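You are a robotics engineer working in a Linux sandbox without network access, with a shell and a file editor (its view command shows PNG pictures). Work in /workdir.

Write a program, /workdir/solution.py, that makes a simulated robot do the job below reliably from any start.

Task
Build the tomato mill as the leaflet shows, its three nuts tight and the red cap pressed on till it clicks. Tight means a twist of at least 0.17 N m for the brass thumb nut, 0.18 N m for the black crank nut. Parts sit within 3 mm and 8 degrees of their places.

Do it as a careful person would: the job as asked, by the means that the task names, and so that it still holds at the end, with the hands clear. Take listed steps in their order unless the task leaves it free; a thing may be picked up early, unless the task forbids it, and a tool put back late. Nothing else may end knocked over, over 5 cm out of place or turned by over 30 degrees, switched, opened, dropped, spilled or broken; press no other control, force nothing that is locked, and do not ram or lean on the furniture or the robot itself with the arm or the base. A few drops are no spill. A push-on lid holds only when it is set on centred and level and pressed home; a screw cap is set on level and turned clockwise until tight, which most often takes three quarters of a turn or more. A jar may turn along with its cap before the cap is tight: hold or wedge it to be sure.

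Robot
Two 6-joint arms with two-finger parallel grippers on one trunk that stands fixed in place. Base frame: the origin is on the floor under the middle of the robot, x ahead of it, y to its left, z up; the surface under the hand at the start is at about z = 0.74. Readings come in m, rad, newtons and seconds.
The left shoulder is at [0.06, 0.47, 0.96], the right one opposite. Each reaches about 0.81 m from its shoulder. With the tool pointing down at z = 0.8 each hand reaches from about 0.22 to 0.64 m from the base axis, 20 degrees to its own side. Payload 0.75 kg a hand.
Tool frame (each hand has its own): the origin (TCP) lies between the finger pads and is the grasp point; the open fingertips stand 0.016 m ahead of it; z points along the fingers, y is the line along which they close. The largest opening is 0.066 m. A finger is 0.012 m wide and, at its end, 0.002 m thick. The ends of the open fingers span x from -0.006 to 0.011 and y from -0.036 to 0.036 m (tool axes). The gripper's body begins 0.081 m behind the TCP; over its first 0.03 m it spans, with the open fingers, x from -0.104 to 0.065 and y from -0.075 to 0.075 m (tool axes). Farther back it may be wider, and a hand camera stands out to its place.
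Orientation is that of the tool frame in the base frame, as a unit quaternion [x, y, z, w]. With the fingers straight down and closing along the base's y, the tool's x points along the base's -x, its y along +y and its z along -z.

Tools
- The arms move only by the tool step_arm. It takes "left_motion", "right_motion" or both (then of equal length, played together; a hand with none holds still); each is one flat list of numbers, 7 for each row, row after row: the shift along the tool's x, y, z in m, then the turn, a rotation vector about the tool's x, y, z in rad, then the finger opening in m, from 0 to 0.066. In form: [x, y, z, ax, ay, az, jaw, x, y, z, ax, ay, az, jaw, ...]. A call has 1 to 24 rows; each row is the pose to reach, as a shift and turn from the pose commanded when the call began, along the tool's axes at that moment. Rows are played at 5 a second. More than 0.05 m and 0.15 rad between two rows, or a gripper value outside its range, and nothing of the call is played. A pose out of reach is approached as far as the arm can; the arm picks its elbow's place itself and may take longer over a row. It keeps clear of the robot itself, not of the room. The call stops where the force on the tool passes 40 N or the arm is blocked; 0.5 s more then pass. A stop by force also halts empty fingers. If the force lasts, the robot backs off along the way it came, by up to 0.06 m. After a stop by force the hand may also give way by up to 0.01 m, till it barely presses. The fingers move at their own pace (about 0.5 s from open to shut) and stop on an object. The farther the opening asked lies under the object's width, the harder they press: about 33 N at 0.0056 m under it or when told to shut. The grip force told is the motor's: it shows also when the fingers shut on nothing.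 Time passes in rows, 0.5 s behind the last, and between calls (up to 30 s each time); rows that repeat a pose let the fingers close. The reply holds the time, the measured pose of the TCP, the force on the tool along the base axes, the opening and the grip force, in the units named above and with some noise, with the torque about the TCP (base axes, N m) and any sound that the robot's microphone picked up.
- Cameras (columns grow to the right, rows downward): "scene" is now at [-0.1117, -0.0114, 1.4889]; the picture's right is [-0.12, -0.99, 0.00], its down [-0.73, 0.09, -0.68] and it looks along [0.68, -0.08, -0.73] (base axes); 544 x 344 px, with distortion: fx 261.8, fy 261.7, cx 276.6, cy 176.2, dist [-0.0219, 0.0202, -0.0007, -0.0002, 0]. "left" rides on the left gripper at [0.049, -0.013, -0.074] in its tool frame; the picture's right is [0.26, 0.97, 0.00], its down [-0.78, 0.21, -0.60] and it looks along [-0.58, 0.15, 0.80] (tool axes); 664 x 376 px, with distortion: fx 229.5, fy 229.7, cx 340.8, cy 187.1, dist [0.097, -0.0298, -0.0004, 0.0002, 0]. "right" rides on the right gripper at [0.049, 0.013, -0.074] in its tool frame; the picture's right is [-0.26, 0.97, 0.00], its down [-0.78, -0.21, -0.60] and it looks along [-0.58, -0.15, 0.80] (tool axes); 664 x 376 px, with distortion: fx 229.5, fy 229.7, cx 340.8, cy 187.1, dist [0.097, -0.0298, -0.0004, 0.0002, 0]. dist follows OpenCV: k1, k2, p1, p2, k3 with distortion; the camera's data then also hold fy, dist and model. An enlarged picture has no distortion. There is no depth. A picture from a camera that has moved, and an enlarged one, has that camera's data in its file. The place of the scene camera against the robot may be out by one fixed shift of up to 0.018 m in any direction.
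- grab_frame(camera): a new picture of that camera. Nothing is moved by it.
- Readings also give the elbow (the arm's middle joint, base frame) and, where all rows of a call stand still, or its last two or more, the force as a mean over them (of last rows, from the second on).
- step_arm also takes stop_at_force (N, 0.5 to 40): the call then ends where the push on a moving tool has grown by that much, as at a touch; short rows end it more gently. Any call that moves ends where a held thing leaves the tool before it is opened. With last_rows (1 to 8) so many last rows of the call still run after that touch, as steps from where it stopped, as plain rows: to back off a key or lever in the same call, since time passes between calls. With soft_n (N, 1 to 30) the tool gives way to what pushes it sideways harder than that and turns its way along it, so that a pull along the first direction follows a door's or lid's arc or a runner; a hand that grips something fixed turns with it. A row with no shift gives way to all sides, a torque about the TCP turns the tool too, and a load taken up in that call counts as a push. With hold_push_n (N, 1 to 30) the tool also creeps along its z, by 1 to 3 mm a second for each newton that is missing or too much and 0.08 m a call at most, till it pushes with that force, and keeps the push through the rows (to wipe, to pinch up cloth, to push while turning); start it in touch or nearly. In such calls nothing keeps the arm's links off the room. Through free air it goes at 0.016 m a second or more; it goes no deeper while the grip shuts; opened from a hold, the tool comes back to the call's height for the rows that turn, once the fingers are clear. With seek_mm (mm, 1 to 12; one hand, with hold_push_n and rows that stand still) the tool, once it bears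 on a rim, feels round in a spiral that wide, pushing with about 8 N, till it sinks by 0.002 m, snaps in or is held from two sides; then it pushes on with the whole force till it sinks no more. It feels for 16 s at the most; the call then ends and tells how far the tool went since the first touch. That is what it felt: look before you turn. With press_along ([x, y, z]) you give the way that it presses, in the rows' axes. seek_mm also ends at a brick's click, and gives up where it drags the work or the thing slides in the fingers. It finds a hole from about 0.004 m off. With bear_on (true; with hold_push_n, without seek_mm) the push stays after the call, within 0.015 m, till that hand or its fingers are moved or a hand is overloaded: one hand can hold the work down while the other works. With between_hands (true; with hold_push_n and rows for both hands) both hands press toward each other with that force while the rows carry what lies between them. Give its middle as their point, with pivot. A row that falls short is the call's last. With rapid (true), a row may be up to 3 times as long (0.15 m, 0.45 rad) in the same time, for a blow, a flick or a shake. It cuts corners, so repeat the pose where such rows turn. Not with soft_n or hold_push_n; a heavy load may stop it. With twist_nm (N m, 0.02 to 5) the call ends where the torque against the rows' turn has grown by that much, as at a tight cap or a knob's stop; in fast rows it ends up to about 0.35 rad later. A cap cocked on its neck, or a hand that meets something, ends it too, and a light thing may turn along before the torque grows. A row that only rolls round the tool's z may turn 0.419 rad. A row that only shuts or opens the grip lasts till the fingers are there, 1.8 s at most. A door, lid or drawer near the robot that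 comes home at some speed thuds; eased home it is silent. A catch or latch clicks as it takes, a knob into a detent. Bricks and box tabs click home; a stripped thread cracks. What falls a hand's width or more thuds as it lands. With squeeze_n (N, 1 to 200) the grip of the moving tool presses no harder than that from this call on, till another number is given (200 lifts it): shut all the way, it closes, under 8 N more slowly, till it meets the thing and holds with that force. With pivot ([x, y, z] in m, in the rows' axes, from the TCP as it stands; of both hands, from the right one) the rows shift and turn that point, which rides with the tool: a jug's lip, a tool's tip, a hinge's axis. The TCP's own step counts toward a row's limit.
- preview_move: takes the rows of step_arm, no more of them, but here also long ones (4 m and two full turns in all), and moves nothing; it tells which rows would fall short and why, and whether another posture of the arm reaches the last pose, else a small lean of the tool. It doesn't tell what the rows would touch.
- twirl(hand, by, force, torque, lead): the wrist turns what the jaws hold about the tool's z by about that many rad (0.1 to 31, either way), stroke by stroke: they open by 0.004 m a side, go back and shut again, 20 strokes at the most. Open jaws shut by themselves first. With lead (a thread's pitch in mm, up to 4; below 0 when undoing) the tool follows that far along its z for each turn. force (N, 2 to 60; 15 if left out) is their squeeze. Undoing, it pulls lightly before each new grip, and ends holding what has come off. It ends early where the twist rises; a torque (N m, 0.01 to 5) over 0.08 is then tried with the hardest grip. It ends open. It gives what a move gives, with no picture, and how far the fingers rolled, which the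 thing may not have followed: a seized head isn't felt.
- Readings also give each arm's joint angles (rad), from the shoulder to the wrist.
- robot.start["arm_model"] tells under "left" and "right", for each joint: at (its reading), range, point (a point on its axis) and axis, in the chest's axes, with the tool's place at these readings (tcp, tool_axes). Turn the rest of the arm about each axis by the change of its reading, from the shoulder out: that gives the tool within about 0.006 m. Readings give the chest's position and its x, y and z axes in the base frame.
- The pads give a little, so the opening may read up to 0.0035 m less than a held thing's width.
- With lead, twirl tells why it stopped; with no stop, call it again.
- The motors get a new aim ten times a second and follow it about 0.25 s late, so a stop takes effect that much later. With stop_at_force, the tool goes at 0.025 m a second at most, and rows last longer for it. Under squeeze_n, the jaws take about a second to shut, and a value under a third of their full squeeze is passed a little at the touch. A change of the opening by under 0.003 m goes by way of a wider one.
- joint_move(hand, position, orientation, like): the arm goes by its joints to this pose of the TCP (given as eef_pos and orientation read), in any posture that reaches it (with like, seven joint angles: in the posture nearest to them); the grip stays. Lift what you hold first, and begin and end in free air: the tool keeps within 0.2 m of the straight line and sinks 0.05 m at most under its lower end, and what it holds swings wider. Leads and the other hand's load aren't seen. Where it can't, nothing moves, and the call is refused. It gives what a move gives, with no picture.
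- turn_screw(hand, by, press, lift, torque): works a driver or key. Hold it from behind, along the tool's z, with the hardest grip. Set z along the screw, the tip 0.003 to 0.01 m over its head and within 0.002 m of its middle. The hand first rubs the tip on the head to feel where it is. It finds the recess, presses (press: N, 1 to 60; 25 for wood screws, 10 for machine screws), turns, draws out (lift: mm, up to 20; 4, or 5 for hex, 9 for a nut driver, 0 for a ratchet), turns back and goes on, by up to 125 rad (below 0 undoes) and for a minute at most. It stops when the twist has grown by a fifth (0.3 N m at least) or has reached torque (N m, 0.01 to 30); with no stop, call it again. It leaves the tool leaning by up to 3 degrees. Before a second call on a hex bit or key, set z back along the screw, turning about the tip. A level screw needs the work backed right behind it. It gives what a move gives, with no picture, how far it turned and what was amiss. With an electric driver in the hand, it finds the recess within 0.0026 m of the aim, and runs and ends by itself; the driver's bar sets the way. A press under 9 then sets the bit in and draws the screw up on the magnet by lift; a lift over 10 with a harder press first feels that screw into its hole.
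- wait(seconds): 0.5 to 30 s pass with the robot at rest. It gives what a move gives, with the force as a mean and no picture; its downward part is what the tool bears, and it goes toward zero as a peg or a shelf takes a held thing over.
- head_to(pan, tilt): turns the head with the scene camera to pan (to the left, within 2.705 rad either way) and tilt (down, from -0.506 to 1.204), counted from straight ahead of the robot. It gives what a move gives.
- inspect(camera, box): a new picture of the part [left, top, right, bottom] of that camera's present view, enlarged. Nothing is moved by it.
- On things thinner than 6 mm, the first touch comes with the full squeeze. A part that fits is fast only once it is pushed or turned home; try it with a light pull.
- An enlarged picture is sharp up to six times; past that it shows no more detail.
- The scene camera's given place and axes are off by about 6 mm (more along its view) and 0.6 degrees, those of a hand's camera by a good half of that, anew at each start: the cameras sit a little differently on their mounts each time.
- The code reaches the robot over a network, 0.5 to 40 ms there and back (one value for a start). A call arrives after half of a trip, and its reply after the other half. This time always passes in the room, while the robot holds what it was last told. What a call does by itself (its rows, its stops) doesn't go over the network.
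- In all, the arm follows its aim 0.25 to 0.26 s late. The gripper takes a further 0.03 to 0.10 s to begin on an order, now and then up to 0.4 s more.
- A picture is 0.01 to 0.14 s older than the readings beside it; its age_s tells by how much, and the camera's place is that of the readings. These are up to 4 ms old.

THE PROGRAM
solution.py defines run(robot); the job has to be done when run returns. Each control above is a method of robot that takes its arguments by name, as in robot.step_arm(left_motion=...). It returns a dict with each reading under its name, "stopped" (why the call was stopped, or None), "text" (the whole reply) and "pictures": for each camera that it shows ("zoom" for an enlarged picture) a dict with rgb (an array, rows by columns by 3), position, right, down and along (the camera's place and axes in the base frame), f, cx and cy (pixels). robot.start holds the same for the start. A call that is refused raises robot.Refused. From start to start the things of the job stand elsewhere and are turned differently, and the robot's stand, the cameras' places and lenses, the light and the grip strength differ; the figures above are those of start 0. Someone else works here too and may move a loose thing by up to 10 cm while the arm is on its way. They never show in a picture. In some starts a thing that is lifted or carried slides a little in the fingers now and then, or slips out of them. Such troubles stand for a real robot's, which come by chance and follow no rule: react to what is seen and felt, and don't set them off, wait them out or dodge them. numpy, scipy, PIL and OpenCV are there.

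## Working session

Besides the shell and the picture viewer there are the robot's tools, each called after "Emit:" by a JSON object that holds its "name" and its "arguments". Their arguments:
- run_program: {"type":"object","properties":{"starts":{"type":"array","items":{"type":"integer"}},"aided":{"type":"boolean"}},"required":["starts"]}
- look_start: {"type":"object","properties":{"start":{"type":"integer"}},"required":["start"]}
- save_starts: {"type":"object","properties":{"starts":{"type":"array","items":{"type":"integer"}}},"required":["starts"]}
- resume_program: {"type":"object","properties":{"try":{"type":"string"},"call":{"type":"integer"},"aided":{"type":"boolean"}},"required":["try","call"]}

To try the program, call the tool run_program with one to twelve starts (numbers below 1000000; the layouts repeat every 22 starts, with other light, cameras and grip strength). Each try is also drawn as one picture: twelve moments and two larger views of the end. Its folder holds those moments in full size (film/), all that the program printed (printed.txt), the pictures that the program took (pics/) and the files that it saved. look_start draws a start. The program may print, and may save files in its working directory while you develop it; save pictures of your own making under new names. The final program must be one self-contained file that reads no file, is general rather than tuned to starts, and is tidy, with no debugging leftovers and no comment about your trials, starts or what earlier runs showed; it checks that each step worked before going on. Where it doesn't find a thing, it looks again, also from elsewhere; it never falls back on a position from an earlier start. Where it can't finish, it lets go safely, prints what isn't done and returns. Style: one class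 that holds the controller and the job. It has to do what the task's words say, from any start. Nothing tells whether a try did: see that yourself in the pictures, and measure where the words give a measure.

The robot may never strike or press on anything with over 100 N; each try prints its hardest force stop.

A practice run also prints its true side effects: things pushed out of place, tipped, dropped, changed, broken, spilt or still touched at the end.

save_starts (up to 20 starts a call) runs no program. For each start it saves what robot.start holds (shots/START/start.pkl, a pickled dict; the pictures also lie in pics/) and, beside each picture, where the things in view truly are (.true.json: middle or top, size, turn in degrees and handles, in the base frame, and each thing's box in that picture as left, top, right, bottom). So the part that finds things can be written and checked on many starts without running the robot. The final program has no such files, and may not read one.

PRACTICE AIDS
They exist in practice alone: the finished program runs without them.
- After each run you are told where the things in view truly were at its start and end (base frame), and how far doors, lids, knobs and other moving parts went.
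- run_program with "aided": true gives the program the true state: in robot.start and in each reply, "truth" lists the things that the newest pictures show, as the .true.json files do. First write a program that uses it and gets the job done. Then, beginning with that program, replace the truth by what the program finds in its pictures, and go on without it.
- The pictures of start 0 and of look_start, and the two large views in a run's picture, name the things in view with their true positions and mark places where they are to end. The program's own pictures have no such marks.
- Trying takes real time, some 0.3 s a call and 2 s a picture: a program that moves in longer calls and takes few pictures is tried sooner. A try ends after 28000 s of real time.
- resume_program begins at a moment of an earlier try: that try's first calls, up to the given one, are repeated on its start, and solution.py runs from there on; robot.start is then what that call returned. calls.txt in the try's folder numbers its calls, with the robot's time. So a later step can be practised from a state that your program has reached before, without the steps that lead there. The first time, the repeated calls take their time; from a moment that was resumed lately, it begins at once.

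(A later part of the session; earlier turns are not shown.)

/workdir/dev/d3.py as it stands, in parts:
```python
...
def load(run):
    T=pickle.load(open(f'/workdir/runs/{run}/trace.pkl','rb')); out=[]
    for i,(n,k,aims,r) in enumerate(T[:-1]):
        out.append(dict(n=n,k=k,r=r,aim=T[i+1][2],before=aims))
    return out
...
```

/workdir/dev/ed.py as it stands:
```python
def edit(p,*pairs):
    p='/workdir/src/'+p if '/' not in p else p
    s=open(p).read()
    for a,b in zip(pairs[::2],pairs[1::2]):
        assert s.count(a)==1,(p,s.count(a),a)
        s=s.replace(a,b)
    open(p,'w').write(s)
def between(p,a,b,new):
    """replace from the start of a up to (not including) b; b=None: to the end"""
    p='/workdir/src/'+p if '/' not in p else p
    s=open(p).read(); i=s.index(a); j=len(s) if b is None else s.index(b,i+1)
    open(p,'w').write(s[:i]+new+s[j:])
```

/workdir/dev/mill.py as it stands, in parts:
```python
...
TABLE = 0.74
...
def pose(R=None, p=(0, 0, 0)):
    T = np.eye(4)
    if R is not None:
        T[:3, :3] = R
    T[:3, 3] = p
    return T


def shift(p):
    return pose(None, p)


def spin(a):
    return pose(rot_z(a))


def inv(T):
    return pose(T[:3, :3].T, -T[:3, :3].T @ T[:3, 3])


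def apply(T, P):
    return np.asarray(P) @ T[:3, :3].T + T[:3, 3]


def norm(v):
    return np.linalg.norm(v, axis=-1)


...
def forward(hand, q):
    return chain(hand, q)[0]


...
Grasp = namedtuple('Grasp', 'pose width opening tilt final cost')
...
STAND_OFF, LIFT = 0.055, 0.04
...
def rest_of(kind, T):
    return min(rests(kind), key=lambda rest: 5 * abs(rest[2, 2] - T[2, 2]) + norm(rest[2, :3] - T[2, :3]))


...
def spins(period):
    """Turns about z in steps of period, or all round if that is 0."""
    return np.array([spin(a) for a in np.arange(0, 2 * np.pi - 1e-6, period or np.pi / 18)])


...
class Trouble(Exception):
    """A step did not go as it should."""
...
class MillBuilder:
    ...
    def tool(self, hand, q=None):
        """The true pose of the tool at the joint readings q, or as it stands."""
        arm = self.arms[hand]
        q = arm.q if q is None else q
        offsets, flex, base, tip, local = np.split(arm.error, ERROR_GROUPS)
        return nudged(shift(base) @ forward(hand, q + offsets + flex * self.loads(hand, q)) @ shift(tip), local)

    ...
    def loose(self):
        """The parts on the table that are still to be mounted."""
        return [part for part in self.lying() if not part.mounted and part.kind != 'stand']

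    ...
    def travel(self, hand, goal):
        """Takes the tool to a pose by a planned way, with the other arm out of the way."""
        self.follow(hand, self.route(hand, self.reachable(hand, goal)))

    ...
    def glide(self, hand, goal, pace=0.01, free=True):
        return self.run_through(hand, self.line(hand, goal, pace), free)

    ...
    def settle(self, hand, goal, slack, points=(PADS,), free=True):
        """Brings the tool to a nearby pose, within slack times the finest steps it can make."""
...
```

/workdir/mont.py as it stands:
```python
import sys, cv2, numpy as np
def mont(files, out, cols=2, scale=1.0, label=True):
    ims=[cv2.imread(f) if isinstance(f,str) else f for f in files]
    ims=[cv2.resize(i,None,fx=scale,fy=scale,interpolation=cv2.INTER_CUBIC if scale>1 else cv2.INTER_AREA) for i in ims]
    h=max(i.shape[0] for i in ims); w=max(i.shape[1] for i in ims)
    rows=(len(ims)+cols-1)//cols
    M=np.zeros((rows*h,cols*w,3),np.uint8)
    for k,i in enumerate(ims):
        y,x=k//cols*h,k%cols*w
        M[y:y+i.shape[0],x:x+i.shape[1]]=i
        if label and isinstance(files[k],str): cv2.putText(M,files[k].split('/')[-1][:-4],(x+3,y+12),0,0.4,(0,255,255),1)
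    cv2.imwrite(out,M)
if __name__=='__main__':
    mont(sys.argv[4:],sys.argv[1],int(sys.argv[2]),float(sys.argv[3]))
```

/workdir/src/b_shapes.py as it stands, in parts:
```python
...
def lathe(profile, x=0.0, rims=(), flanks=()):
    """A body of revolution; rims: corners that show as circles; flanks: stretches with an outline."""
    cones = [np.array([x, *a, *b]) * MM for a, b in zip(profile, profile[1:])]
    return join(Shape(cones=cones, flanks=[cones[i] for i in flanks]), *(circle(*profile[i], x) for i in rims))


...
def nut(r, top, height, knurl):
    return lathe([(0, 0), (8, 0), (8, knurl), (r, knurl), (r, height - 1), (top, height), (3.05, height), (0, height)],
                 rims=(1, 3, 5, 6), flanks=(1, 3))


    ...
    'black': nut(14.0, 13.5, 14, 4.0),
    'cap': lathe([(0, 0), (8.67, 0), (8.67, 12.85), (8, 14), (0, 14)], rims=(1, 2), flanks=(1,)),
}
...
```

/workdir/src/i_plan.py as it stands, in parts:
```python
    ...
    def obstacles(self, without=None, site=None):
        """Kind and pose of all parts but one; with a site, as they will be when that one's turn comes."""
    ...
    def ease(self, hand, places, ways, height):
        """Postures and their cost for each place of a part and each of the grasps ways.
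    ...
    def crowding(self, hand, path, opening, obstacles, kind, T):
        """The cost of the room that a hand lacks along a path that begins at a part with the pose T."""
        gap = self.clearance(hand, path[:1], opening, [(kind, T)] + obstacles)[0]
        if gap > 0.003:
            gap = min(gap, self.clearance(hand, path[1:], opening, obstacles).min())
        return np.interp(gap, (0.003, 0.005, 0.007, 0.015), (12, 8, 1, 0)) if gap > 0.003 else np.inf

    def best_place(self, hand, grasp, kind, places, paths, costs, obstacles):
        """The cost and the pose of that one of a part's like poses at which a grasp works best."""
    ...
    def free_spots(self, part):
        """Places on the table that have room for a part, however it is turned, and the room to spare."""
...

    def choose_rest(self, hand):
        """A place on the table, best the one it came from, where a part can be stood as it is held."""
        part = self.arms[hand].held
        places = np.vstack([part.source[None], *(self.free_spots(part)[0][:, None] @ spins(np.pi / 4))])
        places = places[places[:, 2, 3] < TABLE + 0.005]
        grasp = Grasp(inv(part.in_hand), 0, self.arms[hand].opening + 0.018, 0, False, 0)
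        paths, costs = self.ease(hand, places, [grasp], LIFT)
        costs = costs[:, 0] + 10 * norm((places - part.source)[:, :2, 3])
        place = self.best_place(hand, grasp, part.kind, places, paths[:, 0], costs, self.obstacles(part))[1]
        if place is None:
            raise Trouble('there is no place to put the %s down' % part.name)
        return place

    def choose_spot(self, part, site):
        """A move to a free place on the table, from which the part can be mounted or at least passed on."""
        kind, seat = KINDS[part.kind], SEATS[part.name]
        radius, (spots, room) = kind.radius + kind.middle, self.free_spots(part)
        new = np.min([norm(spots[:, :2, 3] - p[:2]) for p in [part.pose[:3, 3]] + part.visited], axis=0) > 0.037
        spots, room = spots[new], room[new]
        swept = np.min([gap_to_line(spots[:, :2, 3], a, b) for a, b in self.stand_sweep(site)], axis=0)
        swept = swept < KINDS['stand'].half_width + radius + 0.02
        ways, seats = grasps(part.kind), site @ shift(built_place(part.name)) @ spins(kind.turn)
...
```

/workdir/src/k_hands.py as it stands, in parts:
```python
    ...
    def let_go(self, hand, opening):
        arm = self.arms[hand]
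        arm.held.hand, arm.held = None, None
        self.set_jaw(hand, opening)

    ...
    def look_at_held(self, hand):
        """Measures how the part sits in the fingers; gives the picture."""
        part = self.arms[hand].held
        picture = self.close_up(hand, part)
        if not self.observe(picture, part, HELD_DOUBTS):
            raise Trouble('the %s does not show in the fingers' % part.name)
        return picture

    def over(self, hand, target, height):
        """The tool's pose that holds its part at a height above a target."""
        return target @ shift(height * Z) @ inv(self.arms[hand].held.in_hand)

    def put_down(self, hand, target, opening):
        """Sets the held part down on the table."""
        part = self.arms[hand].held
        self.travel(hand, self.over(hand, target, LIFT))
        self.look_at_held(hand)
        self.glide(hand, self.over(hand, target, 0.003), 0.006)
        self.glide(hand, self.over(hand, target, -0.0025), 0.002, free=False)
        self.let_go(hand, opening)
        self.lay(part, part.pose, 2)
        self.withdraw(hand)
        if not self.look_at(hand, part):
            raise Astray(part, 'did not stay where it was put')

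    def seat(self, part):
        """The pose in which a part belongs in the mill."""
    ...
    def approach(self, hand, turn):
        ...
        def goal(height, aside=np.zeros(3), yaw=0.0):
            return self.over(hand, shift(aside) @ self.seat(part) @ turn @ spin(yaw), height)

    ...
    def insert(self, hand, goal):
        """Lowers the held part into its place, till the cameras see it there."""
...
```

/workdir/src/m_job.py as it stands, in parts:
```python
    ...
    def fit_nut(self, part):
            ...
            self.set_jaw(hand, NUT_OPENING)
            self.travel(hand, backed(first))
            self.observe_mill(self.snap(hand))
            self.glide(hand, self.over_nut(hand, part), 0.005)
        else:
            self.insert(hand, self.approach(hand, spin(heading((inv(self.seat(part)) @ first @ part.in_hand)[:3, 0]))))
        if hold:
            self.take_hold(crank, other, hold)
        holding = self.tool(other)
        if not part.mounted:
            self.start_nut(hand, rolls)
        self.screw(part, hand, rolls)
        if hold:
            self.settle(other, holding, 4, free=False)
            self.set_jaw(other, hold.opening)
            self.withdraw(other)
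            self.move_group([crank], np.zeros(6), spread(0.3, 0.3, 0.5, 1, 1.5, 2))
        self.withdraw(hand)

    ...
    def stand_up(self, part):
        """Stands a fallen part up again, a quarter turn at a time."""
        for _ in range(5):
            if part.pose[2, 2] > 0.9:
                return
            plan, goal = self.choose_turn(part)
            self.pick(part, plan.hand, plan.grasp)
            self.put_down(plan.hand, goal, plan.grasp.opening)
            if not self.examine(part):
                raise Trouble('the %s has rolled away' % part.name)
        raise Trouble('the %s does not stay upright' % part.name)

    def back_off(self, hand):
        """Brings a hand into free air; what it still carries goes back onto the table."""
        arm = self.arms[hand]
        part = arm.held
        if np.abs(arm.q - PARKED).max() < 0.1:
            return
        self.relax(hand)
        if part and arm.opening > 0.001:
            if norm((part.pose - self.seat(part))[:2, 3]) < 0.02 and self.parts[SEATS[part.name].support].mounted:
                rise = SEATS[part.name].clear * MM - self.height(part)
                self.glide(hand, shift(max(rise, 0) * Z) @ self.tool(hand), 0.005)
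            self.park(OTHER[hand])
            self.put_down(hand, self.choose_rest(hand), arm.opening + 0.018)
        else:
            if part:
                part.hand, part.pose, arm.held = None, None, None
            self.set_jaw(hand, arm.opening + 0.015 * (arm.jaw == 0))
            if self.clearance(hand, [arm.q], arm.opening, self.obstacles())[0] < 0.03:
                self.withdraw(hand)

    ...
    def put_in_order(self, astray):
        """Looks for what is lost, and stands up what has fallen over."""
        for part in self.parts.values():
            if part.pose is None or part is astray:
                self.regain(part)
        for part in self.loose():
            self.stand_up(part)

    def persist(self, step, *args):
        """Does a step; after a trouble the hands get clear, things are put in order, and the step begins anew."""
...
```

View /workdir/v/a.jpg

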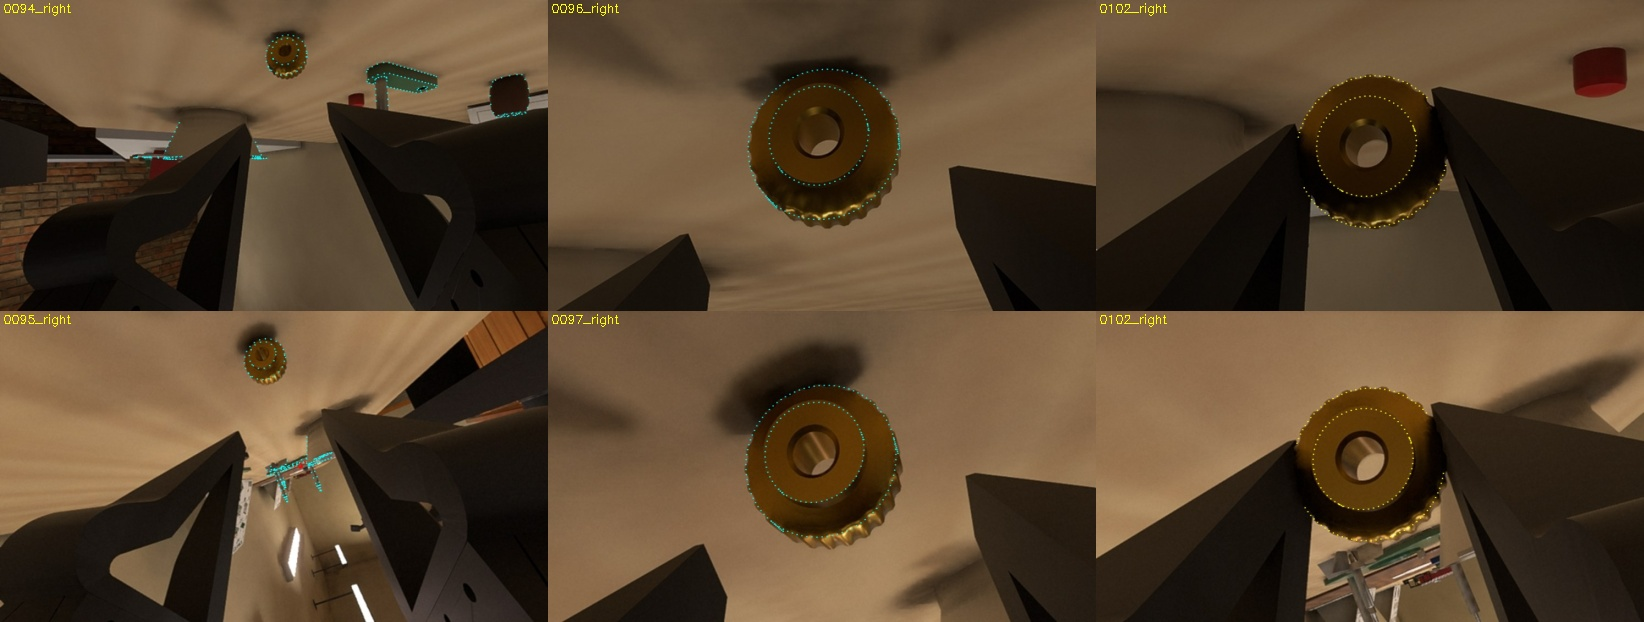

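```bash
cd /workdir/dev; cat > r2.py <<'EOF'
from wrap import *
for s in (34,13):
    tr=pickle.load(open(f'/workdir/runs/029_start{s}/trace.pkl','rb'))
    for n,k,aims,r in tr:
        if n>=101:
            q=np.delete(r['right_joint angles'],2); T=forward('right',q)
            print(n,q.round(2),'aim',aims['right'].round(2),np.array(r['right_eef_pos']).round(3),'z',T[:3,2],'x',T[:3,0],'F',r['right_contact_force'],r['right_ft_torque'],'low',apply(T,BODY_BALLS[:,:3])[:,2].min().round(3))
EOF
python r2.py; cd ..; ls runs/029_start34/film; python mont.py v/a.jpg 2 0.8 runs/029_start34/film/$(ls runs/029_start34/film | tail -2 | head -1) runs/029_start13/film/$(ls runs/029_start13/film | tail -2 | head -1)
```

```text
101 [ 1.    0.58  1.98 -0.87  1.2   2.33] aim [ 1.    0.69  1.96 -0.9   1.14  2.41] [ 0.35 -0.28  0.8 ] z [ 0.43 -0.64 -0.63] x [-0.54  0.38 -0.75] F [1.5, 3.7, -3.7] [-0.02, -0.02, 0.0] low 0.82
103 [ 0.92  0.77  1.7  -0.58  1.31  0.1 ] aim [ 1.    0.55  1.98 -0.87  1.2   2.33] [ 0.35 -0.26  0.76] z [ 0.14 -0.7  -0.7 ] x [-0.44 -0.68  0.59] F [0.6, 4.3, 3.9] [-0.04, 0.09, 0.0] low 0.782
104 [ 0.92  0.77  1.7  -0.58  1.31  0.1 ] aim [ 0.93  0.77  1.7  -0.58  1.31  0.1 ] [ 0.35 -0.26  0.76] z [ 0.14 -0.69 -0.71] x [-0.44 -0.68  0.58] F [1.0, 1.8, -4.5] [0.06, -0.04, -0.01] low 0.784
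105 [ 0.92  0.77  1.7  -0.58  1.31  0.1 ] aim [ 0.92  0.75  1.7  -0.58  1.31  0.1 ] [ 0.35 -0.26  0.76] z [ 0.14 -0.69 -0.71] x [-0.44 -0.68  0.58] F [-0.8, 0.5, -1.4] [-0.03, -0.07, -0.02] low 0.784
101 [-0.45  0.84  1.43  0.71  1.53 -2.31] aim [-0.45  0.91  1.4   0.71  1.48 -2.35] [ 0.48 -0.53  0.8 ] z [-0.12  0.79 -0.61] x [-0.05 -0.62 -0.79] F [4.9, -1.8, -3.1] [0.02, 0.05, 0.01] low 0.82
103 [-0.46  0.84  1.53  0.78  1.24  0.32] aim [-0.45  0.8   1.43  0.72  1.54 -2.31] [ 0.5  -0.54  0.76] z [ 0.07  0.71 -0.7 ] x [-0.36  0.67  0.65] F [-0.1, 0.5, 3.1] [-0.09, 0.06, -0.03] low 0.778
104 [-0.46  0.84  1.53  0.78  1.24  0.31] aim [-0.45  0.84  1.53  0.79  1.24  0.32] [ 0.5  -0.54  0.76] z [ 0.07  0.71 -0.7 ] x [-0.37  0.67  0.64] F [-1.3, 0.3, -3.3] [-0.06, -0.02, -0.1] low 0.779
105 [-0.46  0.84  1.53  0.78  1.24  0.32] aim [-0.45  0.82  1.52  0.79  1.24  0.32] [ 0.5  -0.54  0.76] z [ 0.07  0.71 -0.7 ] x [-0.37  0.67  0.64] F [0.4, -0.5, -0.9] [0.03, 0.0, 0.02] low 0.78
00_0s.png
01_17s.png
02_29s.png
03_41s.png
04_54s.png
05_68s.png
06_88s.png
07_102s.png
08_114s.png
09_131s.png
10_145s.png
11_159s.png
```

View /workdir/runs/029_start13/film.png

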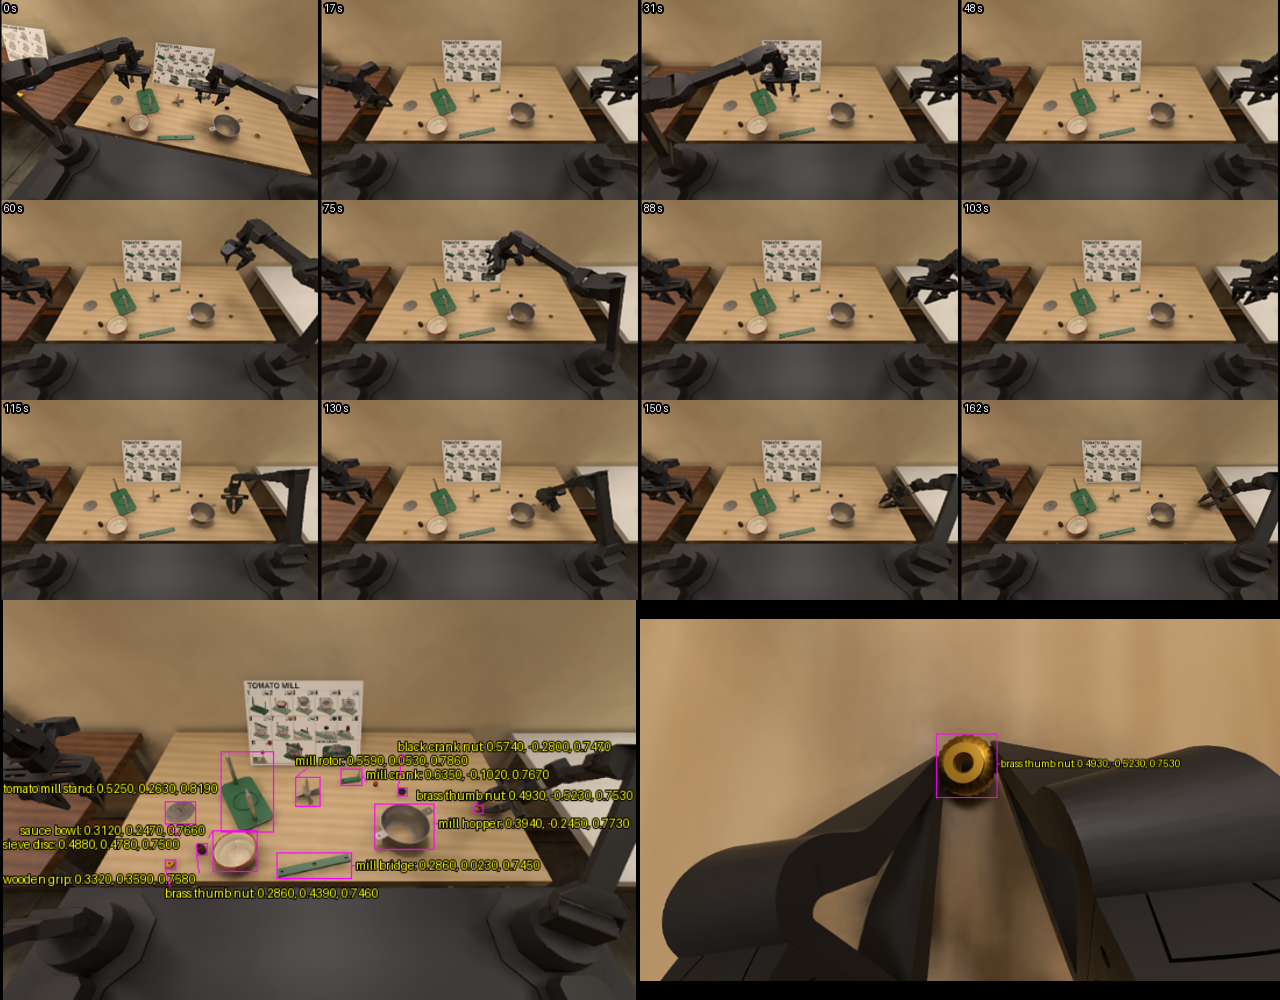

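```bash
cd /workdir; python - <<'EOF'
import sys; sys.path.insert(0,'/workdir/dev')
from ed import *
between('k_hands.py',"    def over(self","        self.let_go(hand, opening)\n        self.lay",'''    def holding(self, hand, T):
        """The tool's pose that gives its part the pose T."""
        return T @ inv(self.arms[hand].held.in_hand)

    def put_down(self, hand, target, opening):
        """Sets the held part down on the table."""
        part = self.arms[hand].held
        self.travel(hand, self.holding(hand, shift(LIFT * Z) @ target))
        self.look_at_held(hand)
        self.glide(hand, self.holding(hand, shift(0.003 * Z) @ target), 0.006)
        self.glide(hand, self.holding(hand, shift(-0.0025 * Z) @ target), 0.002, free=False)
''')
edit('k_hands.py',"self.over(hand, shift(aside) @ self.seat(part) @ turn @ spin(yaw), height)","self.holding(hand, shift(aside) @ self.seat(part) @ turn @ spin(yaw) @ shift(height * Z))")
between('i_plan.py',"    def choose_rest","    def choose_spot",'''    def choose_rest(self, hand):
        """A place on the table, best the one it came from, where a part can be set down as it is held."""
        part = self.arms[hand].held
        lying = pose(part.source[:3, :3], rest_of(part.kind, part.source)[:3, 3])
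        places = np.vstack([part.source[None], *(self.free_spots(part)[0][:, None] @ spins(np.pi / 4) @ lying)])
        places = places[places[:, 2, 3] < TABLE + lying[2, 3] + 0.005]
        grasp = Grasp(inv(part.in_hand), 0, self.arms[hand].opening + 0.012, 0, False, 0)
        paths, costs = self.ease(hand, shift(0.005 * Z) @ places, [grasp], LIFT)
        costs = costs[:, 0] + 10 * norm((places - part.source)[:, :2, 3])
        place = self.best_place(hand, grasp, None, places, paths[:, 0], costs, self.obstacles(part))[1]
        if place is None:
            raise Trouble('there is no place to put the %s down' % part.name)
        return place

''')
edit('i_plan.py',"[(kind, T)] + obstacles)[0]","[(kind, T)] * bool(kind) + obstacles)[0]")
edit('m_job.py',"self.choose_rest(hand), arm.opening + 0.018)","self.choose_rest(hand), arm.opening + 0.012)",
"holding = self.tool(other)","steady = self.tool(other)","self.settle(other, holding, 4","self.settle(other, steady, 4",
"""        for part in self.loose():
            self.stand_up(part)
""","""        for part in self.loose():
            if part.pose[2, 2] < 0.9:
                self.stand_up(part)
""",
"""            if part.pose[2, 2] > 0.9:
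                return
            plan, goal""","""            plan, goal""",
"""has rolled away' % part.name)
""","""has rolled away' % part.name)
            if part.pose[2, 2] > 0.9:
                return
""")
edit('b_shapes.py',"""    return lathe([(0, 0), (8, 0), (8, knurl), (r, knurl), (r, height - 1), (top, height), (3.05, height), (0, height)],
                 rims=(1, 3, 5, 6), flanks=(1, 3))""","""    return lathe([(0, 0), (3.6, 0), (8, 0), (8, knurl), (r, knurl), (r, height - 1), (top, height), (3.05, height),
                  (0, height)], rims=(1, 2, 4, 6, 7), flanks=(2, 4))""",
"lathe([(0, 0), (8.67, 0), (8.67, 12.85), (8, 14), (0, 14)], rims=(1, 2), flanks=(1,))","lathe([(0, 0), (3.3, 0), (8.67, 0), (8.67, 12.85), (8, 14), (0, 14)], rims=(1, 2, 3), flanks=(2,))")
EOF
./build.sh; python dev/smoke.py 028_start38 fall; python dev/smoke.py 028_start38
```

```text
first brass nut [-0.    0.   -1.    0.75] [0.   0.   1.   0.74] 7.314550906999999
cap [-0.    0.   -1.    0.75] [0.   0.   1.   0.74] 4.698904388999999
black nut [-0.    0.   -1.    0.75] [0.   0.   1.   0.74] 6.200541261
grip [-1.    0.    0.    0.75] [0.   0.   1.   0.74] 1.1551199210000007
crank [-0.    0.99 -0.15  0.75] [0.   0.   1.   0.74] 0.5650268650000001
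rotor [-0.86  0.38 -0.34  0.78] [0.   0.   1.   0.74] 0.7956291909999997
[] 582 913.900000000052 13.618189859
```

Emit:
{"name": "run_program", "arguments": {"starts": [34,13]}}

```text
start 34: the program ran to its end; ended at 735 s after 461 calls; force stops 0; side effects: none; picture: runs/030_start34/film.png
truly, at the start (base frame, m): tomato mill stand middle [0.418, -0.058, 0.819], turned -84.0 degrees; sauce bowl middle [0.281, 0.147, 0.766], turned 175.0 degrees; mill hopper middle [0.38, -0.505, 0.773], turned -14.0 degrees; sieve disc middle [0.369, 0.3, 0.75], turned 88.0 degrees; mill rotor middle [0.488, 0.248, 0.786], turned -171.0 degrees; mill bridge middle [0.239, -0.054, 0.745], turned -97.0 degrees; mill crank middle [0.478, -0.264, 0.767], turned -170.0 degrees; wooden grip middle [0.579, -0.21, 0.758], turned 156.0 degrees; brass thumb nut middle [0.275, 0.309, 0.746], turned 119.0 degrees; brass thumb nut middle [0.538, -0.092, 0.746], turned 76.0 degrees; black crank nut middle [0.301, -0.145, 0.747], turned -113.0 degrees; red grip cap middle [0.491, -0.321, 0.747], turned -158.0 degrees; tomato mill leaflet middle [0.75, -0.042, 0.873], turned -85.0 degrees
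truly, at the end (base frame, m): 
Trouble: the right arm was stopped: stopped in row 6 (right hand): the held thing left the tool; the commanded pose is now the measured one

start 13: the program ran to its end; ended at 1328 s after 854 calls; force stops 0; side effects: mill grip cap on the floor; picture: runs/030_start13/film.png
truly, at the start (base frame, m): tomato mill stand middle [0.525, 0.263, 0.819], turned -150.0 degrees; sauce bowl middle [0.312, 0.247, 0.766], turned 101.0 degrees; mill hopper middle [0.394, -0.245, 0.773], turned -60.0 degrees; sieve disc middle [0.488, 0.478, 0.75], turned 82.0 degrees; mill rotor middle [0.559, 0.053, 0.786], turned 99.0 degrees; mill bridge middle [0.286, 0.023, 0.745], turned -76.0 degrees; mill crank middle [0.635, -0.102, 0.767], turned -78.0 degrees; wooden grip middle [0.332, 0.359, 0.758], turned 101.0 degrees; brass thumb nut middle [0.286, 0.439, 0.746], turned -41.0 degrees; brass thumb nut middle [0.397, -0.437, 0.746], turned -31.0 degrees; black crank nut middle [0.574, -0.28, 0.747], turned -16.0 degrees; red grip cap middle [0.614, -0.191, 0.747], turned 0.0 degrees
truly, at the end (base frame, m): tomato mill stand middle [0.525, 0.263, 0.819], turned -150.0 degrees; sauce bowl middle [0.312, 0.247, 0.766], turned 101.0 degrees; mill hopper middle [0.394, -0.245, 0.773], turned -60.0 degrees; sieve disc middle [0.488, 0.478, 0.75], turned 82.0 degrees; mill rotor middle [0.436, -0.05, 0.76], turned -48.0 degrees; mill bridge middle [0.286, 0.023, 0.745], turned -76.0 degrees; mill crank middle [0.635, -0.102, 0.767], turned -78.0 degrees; wooden grip middle [0.371, 0.101, 0.758], turned -58.0 degrees; brass thumb nut middle [0.286, 0.439, 0.746], turned -41.0 degrees; brass thumb nut middle [0.474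, -0.524, 0.746], turned 172.0 degrees; black crank nut middle [0.525, -0.398, 0.747], turned 68.0 degrees; red grip cap middle [0.492, -0.281, 0.007], turned -139.0 degrees
Trouble: the cap did not stay where it was put
Trouble: the cap is nowhere to be seen
Trouble: the cap is nowhere to be seen
Trouble: the cap is nowhere to be seen
Trouble: the cap is nowhere to be seen
Trouble: the cap is nowhere to be seen
Trouble: the cap is nowhere to be seen
Trouble: the cap is nowhere to be seen
Trouble: there is no way to stand the rotor up again
Trouble: there is no way to stand the rotor up again
Trouble: there is no way to stand the rotor up again
Trouble: there is no way to stand the rotor up again
Trouble: there is no way to stand the rotor up again
Trouble: there is no way to stand the rotor up again
Trouble: there is no way to stand the rotor up again
Trouble: there is no way to stand the rotor up again
```

```bash
cd /workdir; for s in 34 13; do W=200 ./lg 030_start$s 60 | grep -v "settle\| see \|sync"; done
```

```text
68  TOPPLE first brass nut T(1.1 right G(tilt -0.70))
68  pick first brass nut right G(tilt -0.70)
81  put_down right [ 353. -275. 752.6] 0.0409
90  TOPPLE first brass nut T(0.8 right G(tilt -0.70))
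90  pick first brass nut right G(tilt -0.70)
103  put_down right [ 328. -250. 753.] 0.0409
113  regain first brass nut
118  examine first brass nut
122  EXAMINED first brass nut ['0.59/148 a0.58', '0.41/145 a0.30', '0.68/170 a0.54'] [-0. -0. -1.]
122  -> True
122  stand_up first brass nut
122  pick first brass nut right G(tilt 0.90)
134  put_down right [ 303. -250. 752.6] 0.0409
143  examine first brass nut
147  EXAMINED first brass nut ['0.45/141 a0.27', '0.73/168 a0.58', '0.40/159 a0.22'] [-1. -0. -0.]
147  -> True
147  pick first brass nut right G(tilt -0.70)
159  put_down right [ 403. -225. 740.] 0.0409
167  examine first brass nut
171  EXAMINED first brass nut ['0.76/143 a0.61', '0.45/148 a0.41', '0.44/170 a0.32'] [-0. -0. 1.]
171  -> True
171  TOPPLE cap T(0.7 right G(tilt -0.70))
171  pick cap right G(tilt -0.70)
183  put_down right [ 474. -375. 748.7] 0.0333
191  TOPPLE cap T(2.0 right G(tilt 0.90))
191  pick cap right G(tilt 0.90)
204  put_down right [ 474. -375. 752.8] 0.0333
212  regain cap
217  examine cap
221  EXAMINED cap ['0.79/90 a0.79', '0.52/96 a0.55', '0.66/136 a0.71'] [-0. -0. 1.]
221  -> True
221  TOPPLE black nut T(1.4 right G(tilt -0.70))
221  pick black nut right G(tilt -0.70)
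234  put_down right [ 304. -225. 754.] 0.0435
243  TROUBLE Astray the black nut did not stay where it was put
243  topple failed the black nut did not stay where it was put
243  back_off left
243  back_off right
246  regain black nut
251  examine black nut
255  EXAMINED black nut ['0.32/148 a0.30', '0.70/151 a0.51', '0.33/189 a0.22'] [-1. -0. 0.]
255  -> True
255  stand_up black nut
255  pick black nut right G(tilt -0.70)
268  put_down right [ 329. -150. 740.] 0.0435
270  ! heard: thud / stopped in row 6 (right hand): the held thing left the tool; the commanded pose is now the measured one ['heard']
270  TROUBLE Trouble the right arm was stopped: stopped in row 6 (right hand): the held thing left the tool; the commanded pose is now the measured one
270  back_off left
270  back_off right
273  regain black nut
278  examine black nut
282  EXAMINED black nut ['0.76/152 a0.56', '0.51/157 a0.47', '0.48/195 a0.35'] [ 0. -0. 1.]
282  -> True
282  TOPPLE grip T(0.3 right G(tilt -0.70))
282  pick grip right G(tilt -0.70)
295  put_down right [ 403. -350. 752.7] 0.0410
304  regain grip
309  examine grip
313  EXAMINED grip ['0.24/154 a0.20', '0.96/126 a0.77'] [-1. -0. -0.]
313  -> True
313  stand_up grip
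313  pick grip right G(tilt -0.70)
325  put_down right [ 328. -200. 740.] 0.0410
333  examine grip
337  EXAMINED grip ['0.96/159 a0.79', '0.45/125 a0.42'] [ 0. -0. 1.]
337  -> True
337  TOPPLE crank T(5.3 right G(tilt -0.70))
337  pick crank right G(tilt -0.70)
351  put_down right [ 609. -450. 751.2] 0.0249
360  regain crank
365  examine crank
369  EXAMINED crank ['0.31/236 a0.12', '0.94/227 a0.62', '0.64/233 a0.39'] [-0. 1. -0.1]
369  -> True
369  stand_up crank
369  pick crank right G(tilt -0.60)
382  put_down right [ 609. -425. 740.] 0.0249
390  examine crank
394  EXAMINED crank ['0.90/225 a0.72', '0.21/169 a0.16', '0.29/180 a0.29'] [-0. 0. 1.]
394  -> True
394  TOPPLE rotor T(0.5 left G(tilt 0.90))
394  pick rotor left G(tilt 0.90)
409  put_down left [510. 400. 777.9] 0.0268
417  regain rotor
422  examine rotor
426  EXAMINED rotor ['0.25/187 a0.14', '0.45/64 a0.21'] None
426  -> False
429  examine rotor
435  EXAMINED rotor ['0.28/227 a0.14', '0.81/265 a0.48'] [-0.9 0.4 -0.3]
435  -> True
435  stand_up rotor
435  pick rotor left G(tilt 0.90)
448  put_down left [485. 425. 740.] 0.0268
457  examine rotor
461  EXAMINED rotor ['0.92/252 a0.62', '0.44/158 a0.19'] [ 0. -0. 1.]
461  -> True
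461  END cpu 120
68  TOPPLE first brass nut T(0.3 right G(tilt 0.90))
68  pick first brass nut right G(tilt 0.90)
80  put_down right [ 478. -525. 752.6] 0.0409
89  TOPPLE first brass nut T(0.4 right G(tilt -0.70))
89  pick first brass nut right G(tilt -0.70)
102  put_down right [ 478. -525. 753.] 0.0409
110  regain first brass nut
115  examine first brass nut
119  EXAMINED first brass nut ['0.48/141 a0.46', '0.57/143 a0.39', '0.71/167 a0.63'] [ 0. -0. -1.]
119  -> True
119  stand_up first brass nut
119  pick first brass nut right G(tilt 0.90)
131  put_down right [ 478. -475. 752.6] 0.0409
140  examine first brass nut
144  EXAMINED first brass nut ['0.38/138 a0.30', '0.74/140 a0.53', '0.38/168 a0.24'] [-1. 0. -0.]
144  -> True
144  pick first brass nut right G(tilt -0.70)
156  put_down right [ 478. -525. 740.] 0.0409
164  examine first brass nut
168  EXAMINED first brass nut ['0.81/139 a0.74', '0.43/142 a0.40', '0.44/165 a0.29'] [ 0. -0. 1.]
168  -> True
168  TOPPLE cap T(0.7 right G(tilt -0.70))
168  pick cap right G(tilt -0.70)
181  put_down right [ 499. -450. 748.7] 0.0333
190  TOPPLE cap T(0.6 right G(tilt 0.90))
190  pick cap right G(tilt 0.90)
203  put_down right [399. 75. 752.8] 0.0333
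212  regain cap
217  examine cap
221  EXAMINED cap ['0.62/88 a0.69', '0.60/94 a0.55', '0.64/134 a0.66'] [-0. 0. -1.]
221  -> True
221  stand_up cap
221  pick cap left G(tilt 0.20)
233  put_down left [374. 100. 752.8] 0.0333
241  examine cap
245  EXAMINED cap ['0.55/92 a0.76', '0.57/96 a0.55', '0.61/135 a0.71'] [ 0. 0. -1.]
245  -> True
245  pick cap right G(tilt 0.80)
259  put_down right [ 224. -100. 752.8] 0.0333
266  ! heard: thud, thud ['heard']
268  TROUBLE Astray the cap did not stay where it was put
268  back_off left
268  back_off right
272  regain cap
318  TROUBLE Trouble the cap is nowhere to be seen
318  back_off left
318  back_off right
318  regain cap
361  TROUBLE Trouble the cap is nowhere to be seen
361  back_off left
361  back_off right
361  regain cap
404  TROUBLE Trouble the cap is nowhere to be seen
404  back_off left
404  back_off right
404  regain cap
447  TROUBLE Trouble the cap is nowhere to be seen
447  back_off left
447  back_off right
447  regain cap
490  TROUBLE Trouble the cap is nowhere to be seen
490  back_off left
490  back_off right
490  regain cap
533  TROUBLE Trouble the cap is nowhere to be seen
533  back_off left
533  back_off right
533  regain cap
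576  TROUBLE Trouble the cap is nowhere to be seen
576  FAILED the cap is nowhere to be seen
576  back_off left
576  back_off right
576  TOPPLE black nut T(0.5 right G(tilt 0.90))
576  pick black nut right G(tilt 0.90)
589  put_down right [ 504. -450. 754.] 0.0435
598  TOPPLE black nut T(0.6 right G(tilt 0.90))
598  pick black nut right G(tilt 0.90)
610  put_down right [ 529. -450. 754.] 0.0435
618  regain black nut
623  examine black nut
627  EXAMINED black nut ['0.52/151 a0.57', '0.46/157 a0.30', '0.68/197 a0.62'] [ 0. 0. -1.]
627  -> True
627  stand_up black nut
627  pick black nut right G(tilt 0.90)
640  put_down right [ 529. -450. 754.] 0.0435
649  examine black nut
653  EXAMINED black nut ['0.41/142 a0.24', '0.53/148 a0.44', '0.37/184 a0.22'] [-1. -0. -0.]
653  -> True
653  pick black nut right G(tilt 0.90)
665  put_down right [ 479. -425. 740.] 0.0435
674  examine black nut
678  EXAMINED black nut ['0.70/152 a0.62', '0.49/159 a0.34', '0.68/196 a0.63'] [ 0. 0. -1.]
678  -> True
678  pick black nut right G(tilt 0.90)
691  put_down right [ 504. -450. 754.] 0.0435
700  examine black nut
704  EXAMINED black nut ['0.32/142 a0.17', '0.56/149 a0.45', '0.34/184 a0.20'] [-1. -0. 0.]
704  -> True
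704  pick black nut right G(tilt -0.70)
716  put_down right [ 529. -400. 740.] 0.0435
725  examine black nut
730  EXAMINED black nut ['0.75/152 a0.60', '0.50/159 a0.32', '0.61/199 a0.57'] [-0. 0. 1.]
730  -> True
730  TOPPLE grip T(0.6 left G(tilt 0.80))
730  pick grip left G(tilt 0.80)
744  put_down left [428. 375. 752.7] 0.0410
753  regain grip
758  examine grip
762  EXAMINED grip ['0.32/169 a0.18', '0.94/157 a0.69'] [-1. 0. 0.]
762  -> True
762  stand_up grip
762  pick grip left G(tilt -0.70)
775  put_down left [378. 100. 740.] 0.0410
784  examine grip
788  EXAMINED grip ['0.93/156 a0.80', '0.59/119 a0.36'] [0. 0. 1.]
788  -> True
788  topple failed no topple
788  back_off left
791  back_off right
791  regain crank
796  examine crank
800  EXAMINED crank ['0.94/244 a0.76', '0.42/182 a0.31', '0.45/186 a0.35'] [-0. -0. 1.]
800  -> True
800  TOPPLE rotor T(1.6 right G(tilt 0.90))
800  pick rotor right G(tilt 0.90)
812  put_down right [485. -50. 777.9] 0.0268
821  regain rotor
826  examine rotor
830  EXAMINED rotor ['0.52/165 a0.24', '0.55/143 a0.19'] [-0.9 0.4 -0.3]
830  -> True
830  stand_up rotor
830  TROUBLE Trouble there is no way to stand the rotor up again
830  back_off left
833  back_off right
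833  stand_up rotor
833  TROUBLE Trouble there is no way to stand the rotor up again
833  back_off left
836  back_off right
836  stand_up rotor
836  TROUBLE Trouble there is no way to stand the rotor up again
836  back_off left
839  back_off right
839  stand_up rotor
839  TROUBLE Trouble there is no way to stand the rotor up again
839  back_off left
842  back_off right
842  stand_up rotor
842  TROUBLE Trouble there is no way to stand the rotor up again
842  back_off left
845  back_off right
845  stand_up rotor
845  TROUBLE Trouble there is no way to stand the rotor up again
845  back_off left
848  back_off right
848  stand_up rotor
848  TROUBLE Trouble there is no way to stand the rotor up again
848  back_off left
851  back_off right
851  stand_up rotor
851  TROUBLE Trouble there is no way to stand the rotor up again
851  FAILED there is no way to stand the rotor up again
851  back_off left
854  back_off right
854  END cpu 255
```

```bash
cd /workdir; ls; wc -l src/*.py; ls runs | tail -8; cat build.sh; cat dev/full.py
```

```text
__pycache__
build.sh
dev
lg
mont.py
pics
runs
shots
solution.py
src
start0
v
   197 src/a_geometry.py
   175 src/b_shapes.py
   163 src/c_vision.py
   149 src/d_grasps.py
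   111 src/e_tables.py
   113 src/f_find.py
   188 src/g_class.py
   262 src/h_look.py
   318 src/i_plan.py
   178 src/j_move.py
   301 src/k_hands.py
   256 src/m_job.py
  2411 total
028_start27
028_start28
028_start34
028_start38
029_start13
029_start34
030_start13
030_start34
#!/bin/bash
cd /workdir; cat src/[a-y]_*.py > dev/mill.py; python -c "import sys; sys.path.insert(0,'dev'); import mill"
import sys; sys.path.insert(0,'/workdir/dev')
from wrap import *
def run(robot):
    m=begin(robot)
    try: m.build()
    except Exception as e: m.log(traceback.format_exc()); print(repr(e))
    try: m.leave()
    except Exception as e: m.log(traceback.format_exc()); print(repr(e))
    print('undone',m.undone)
    m.finish()
```

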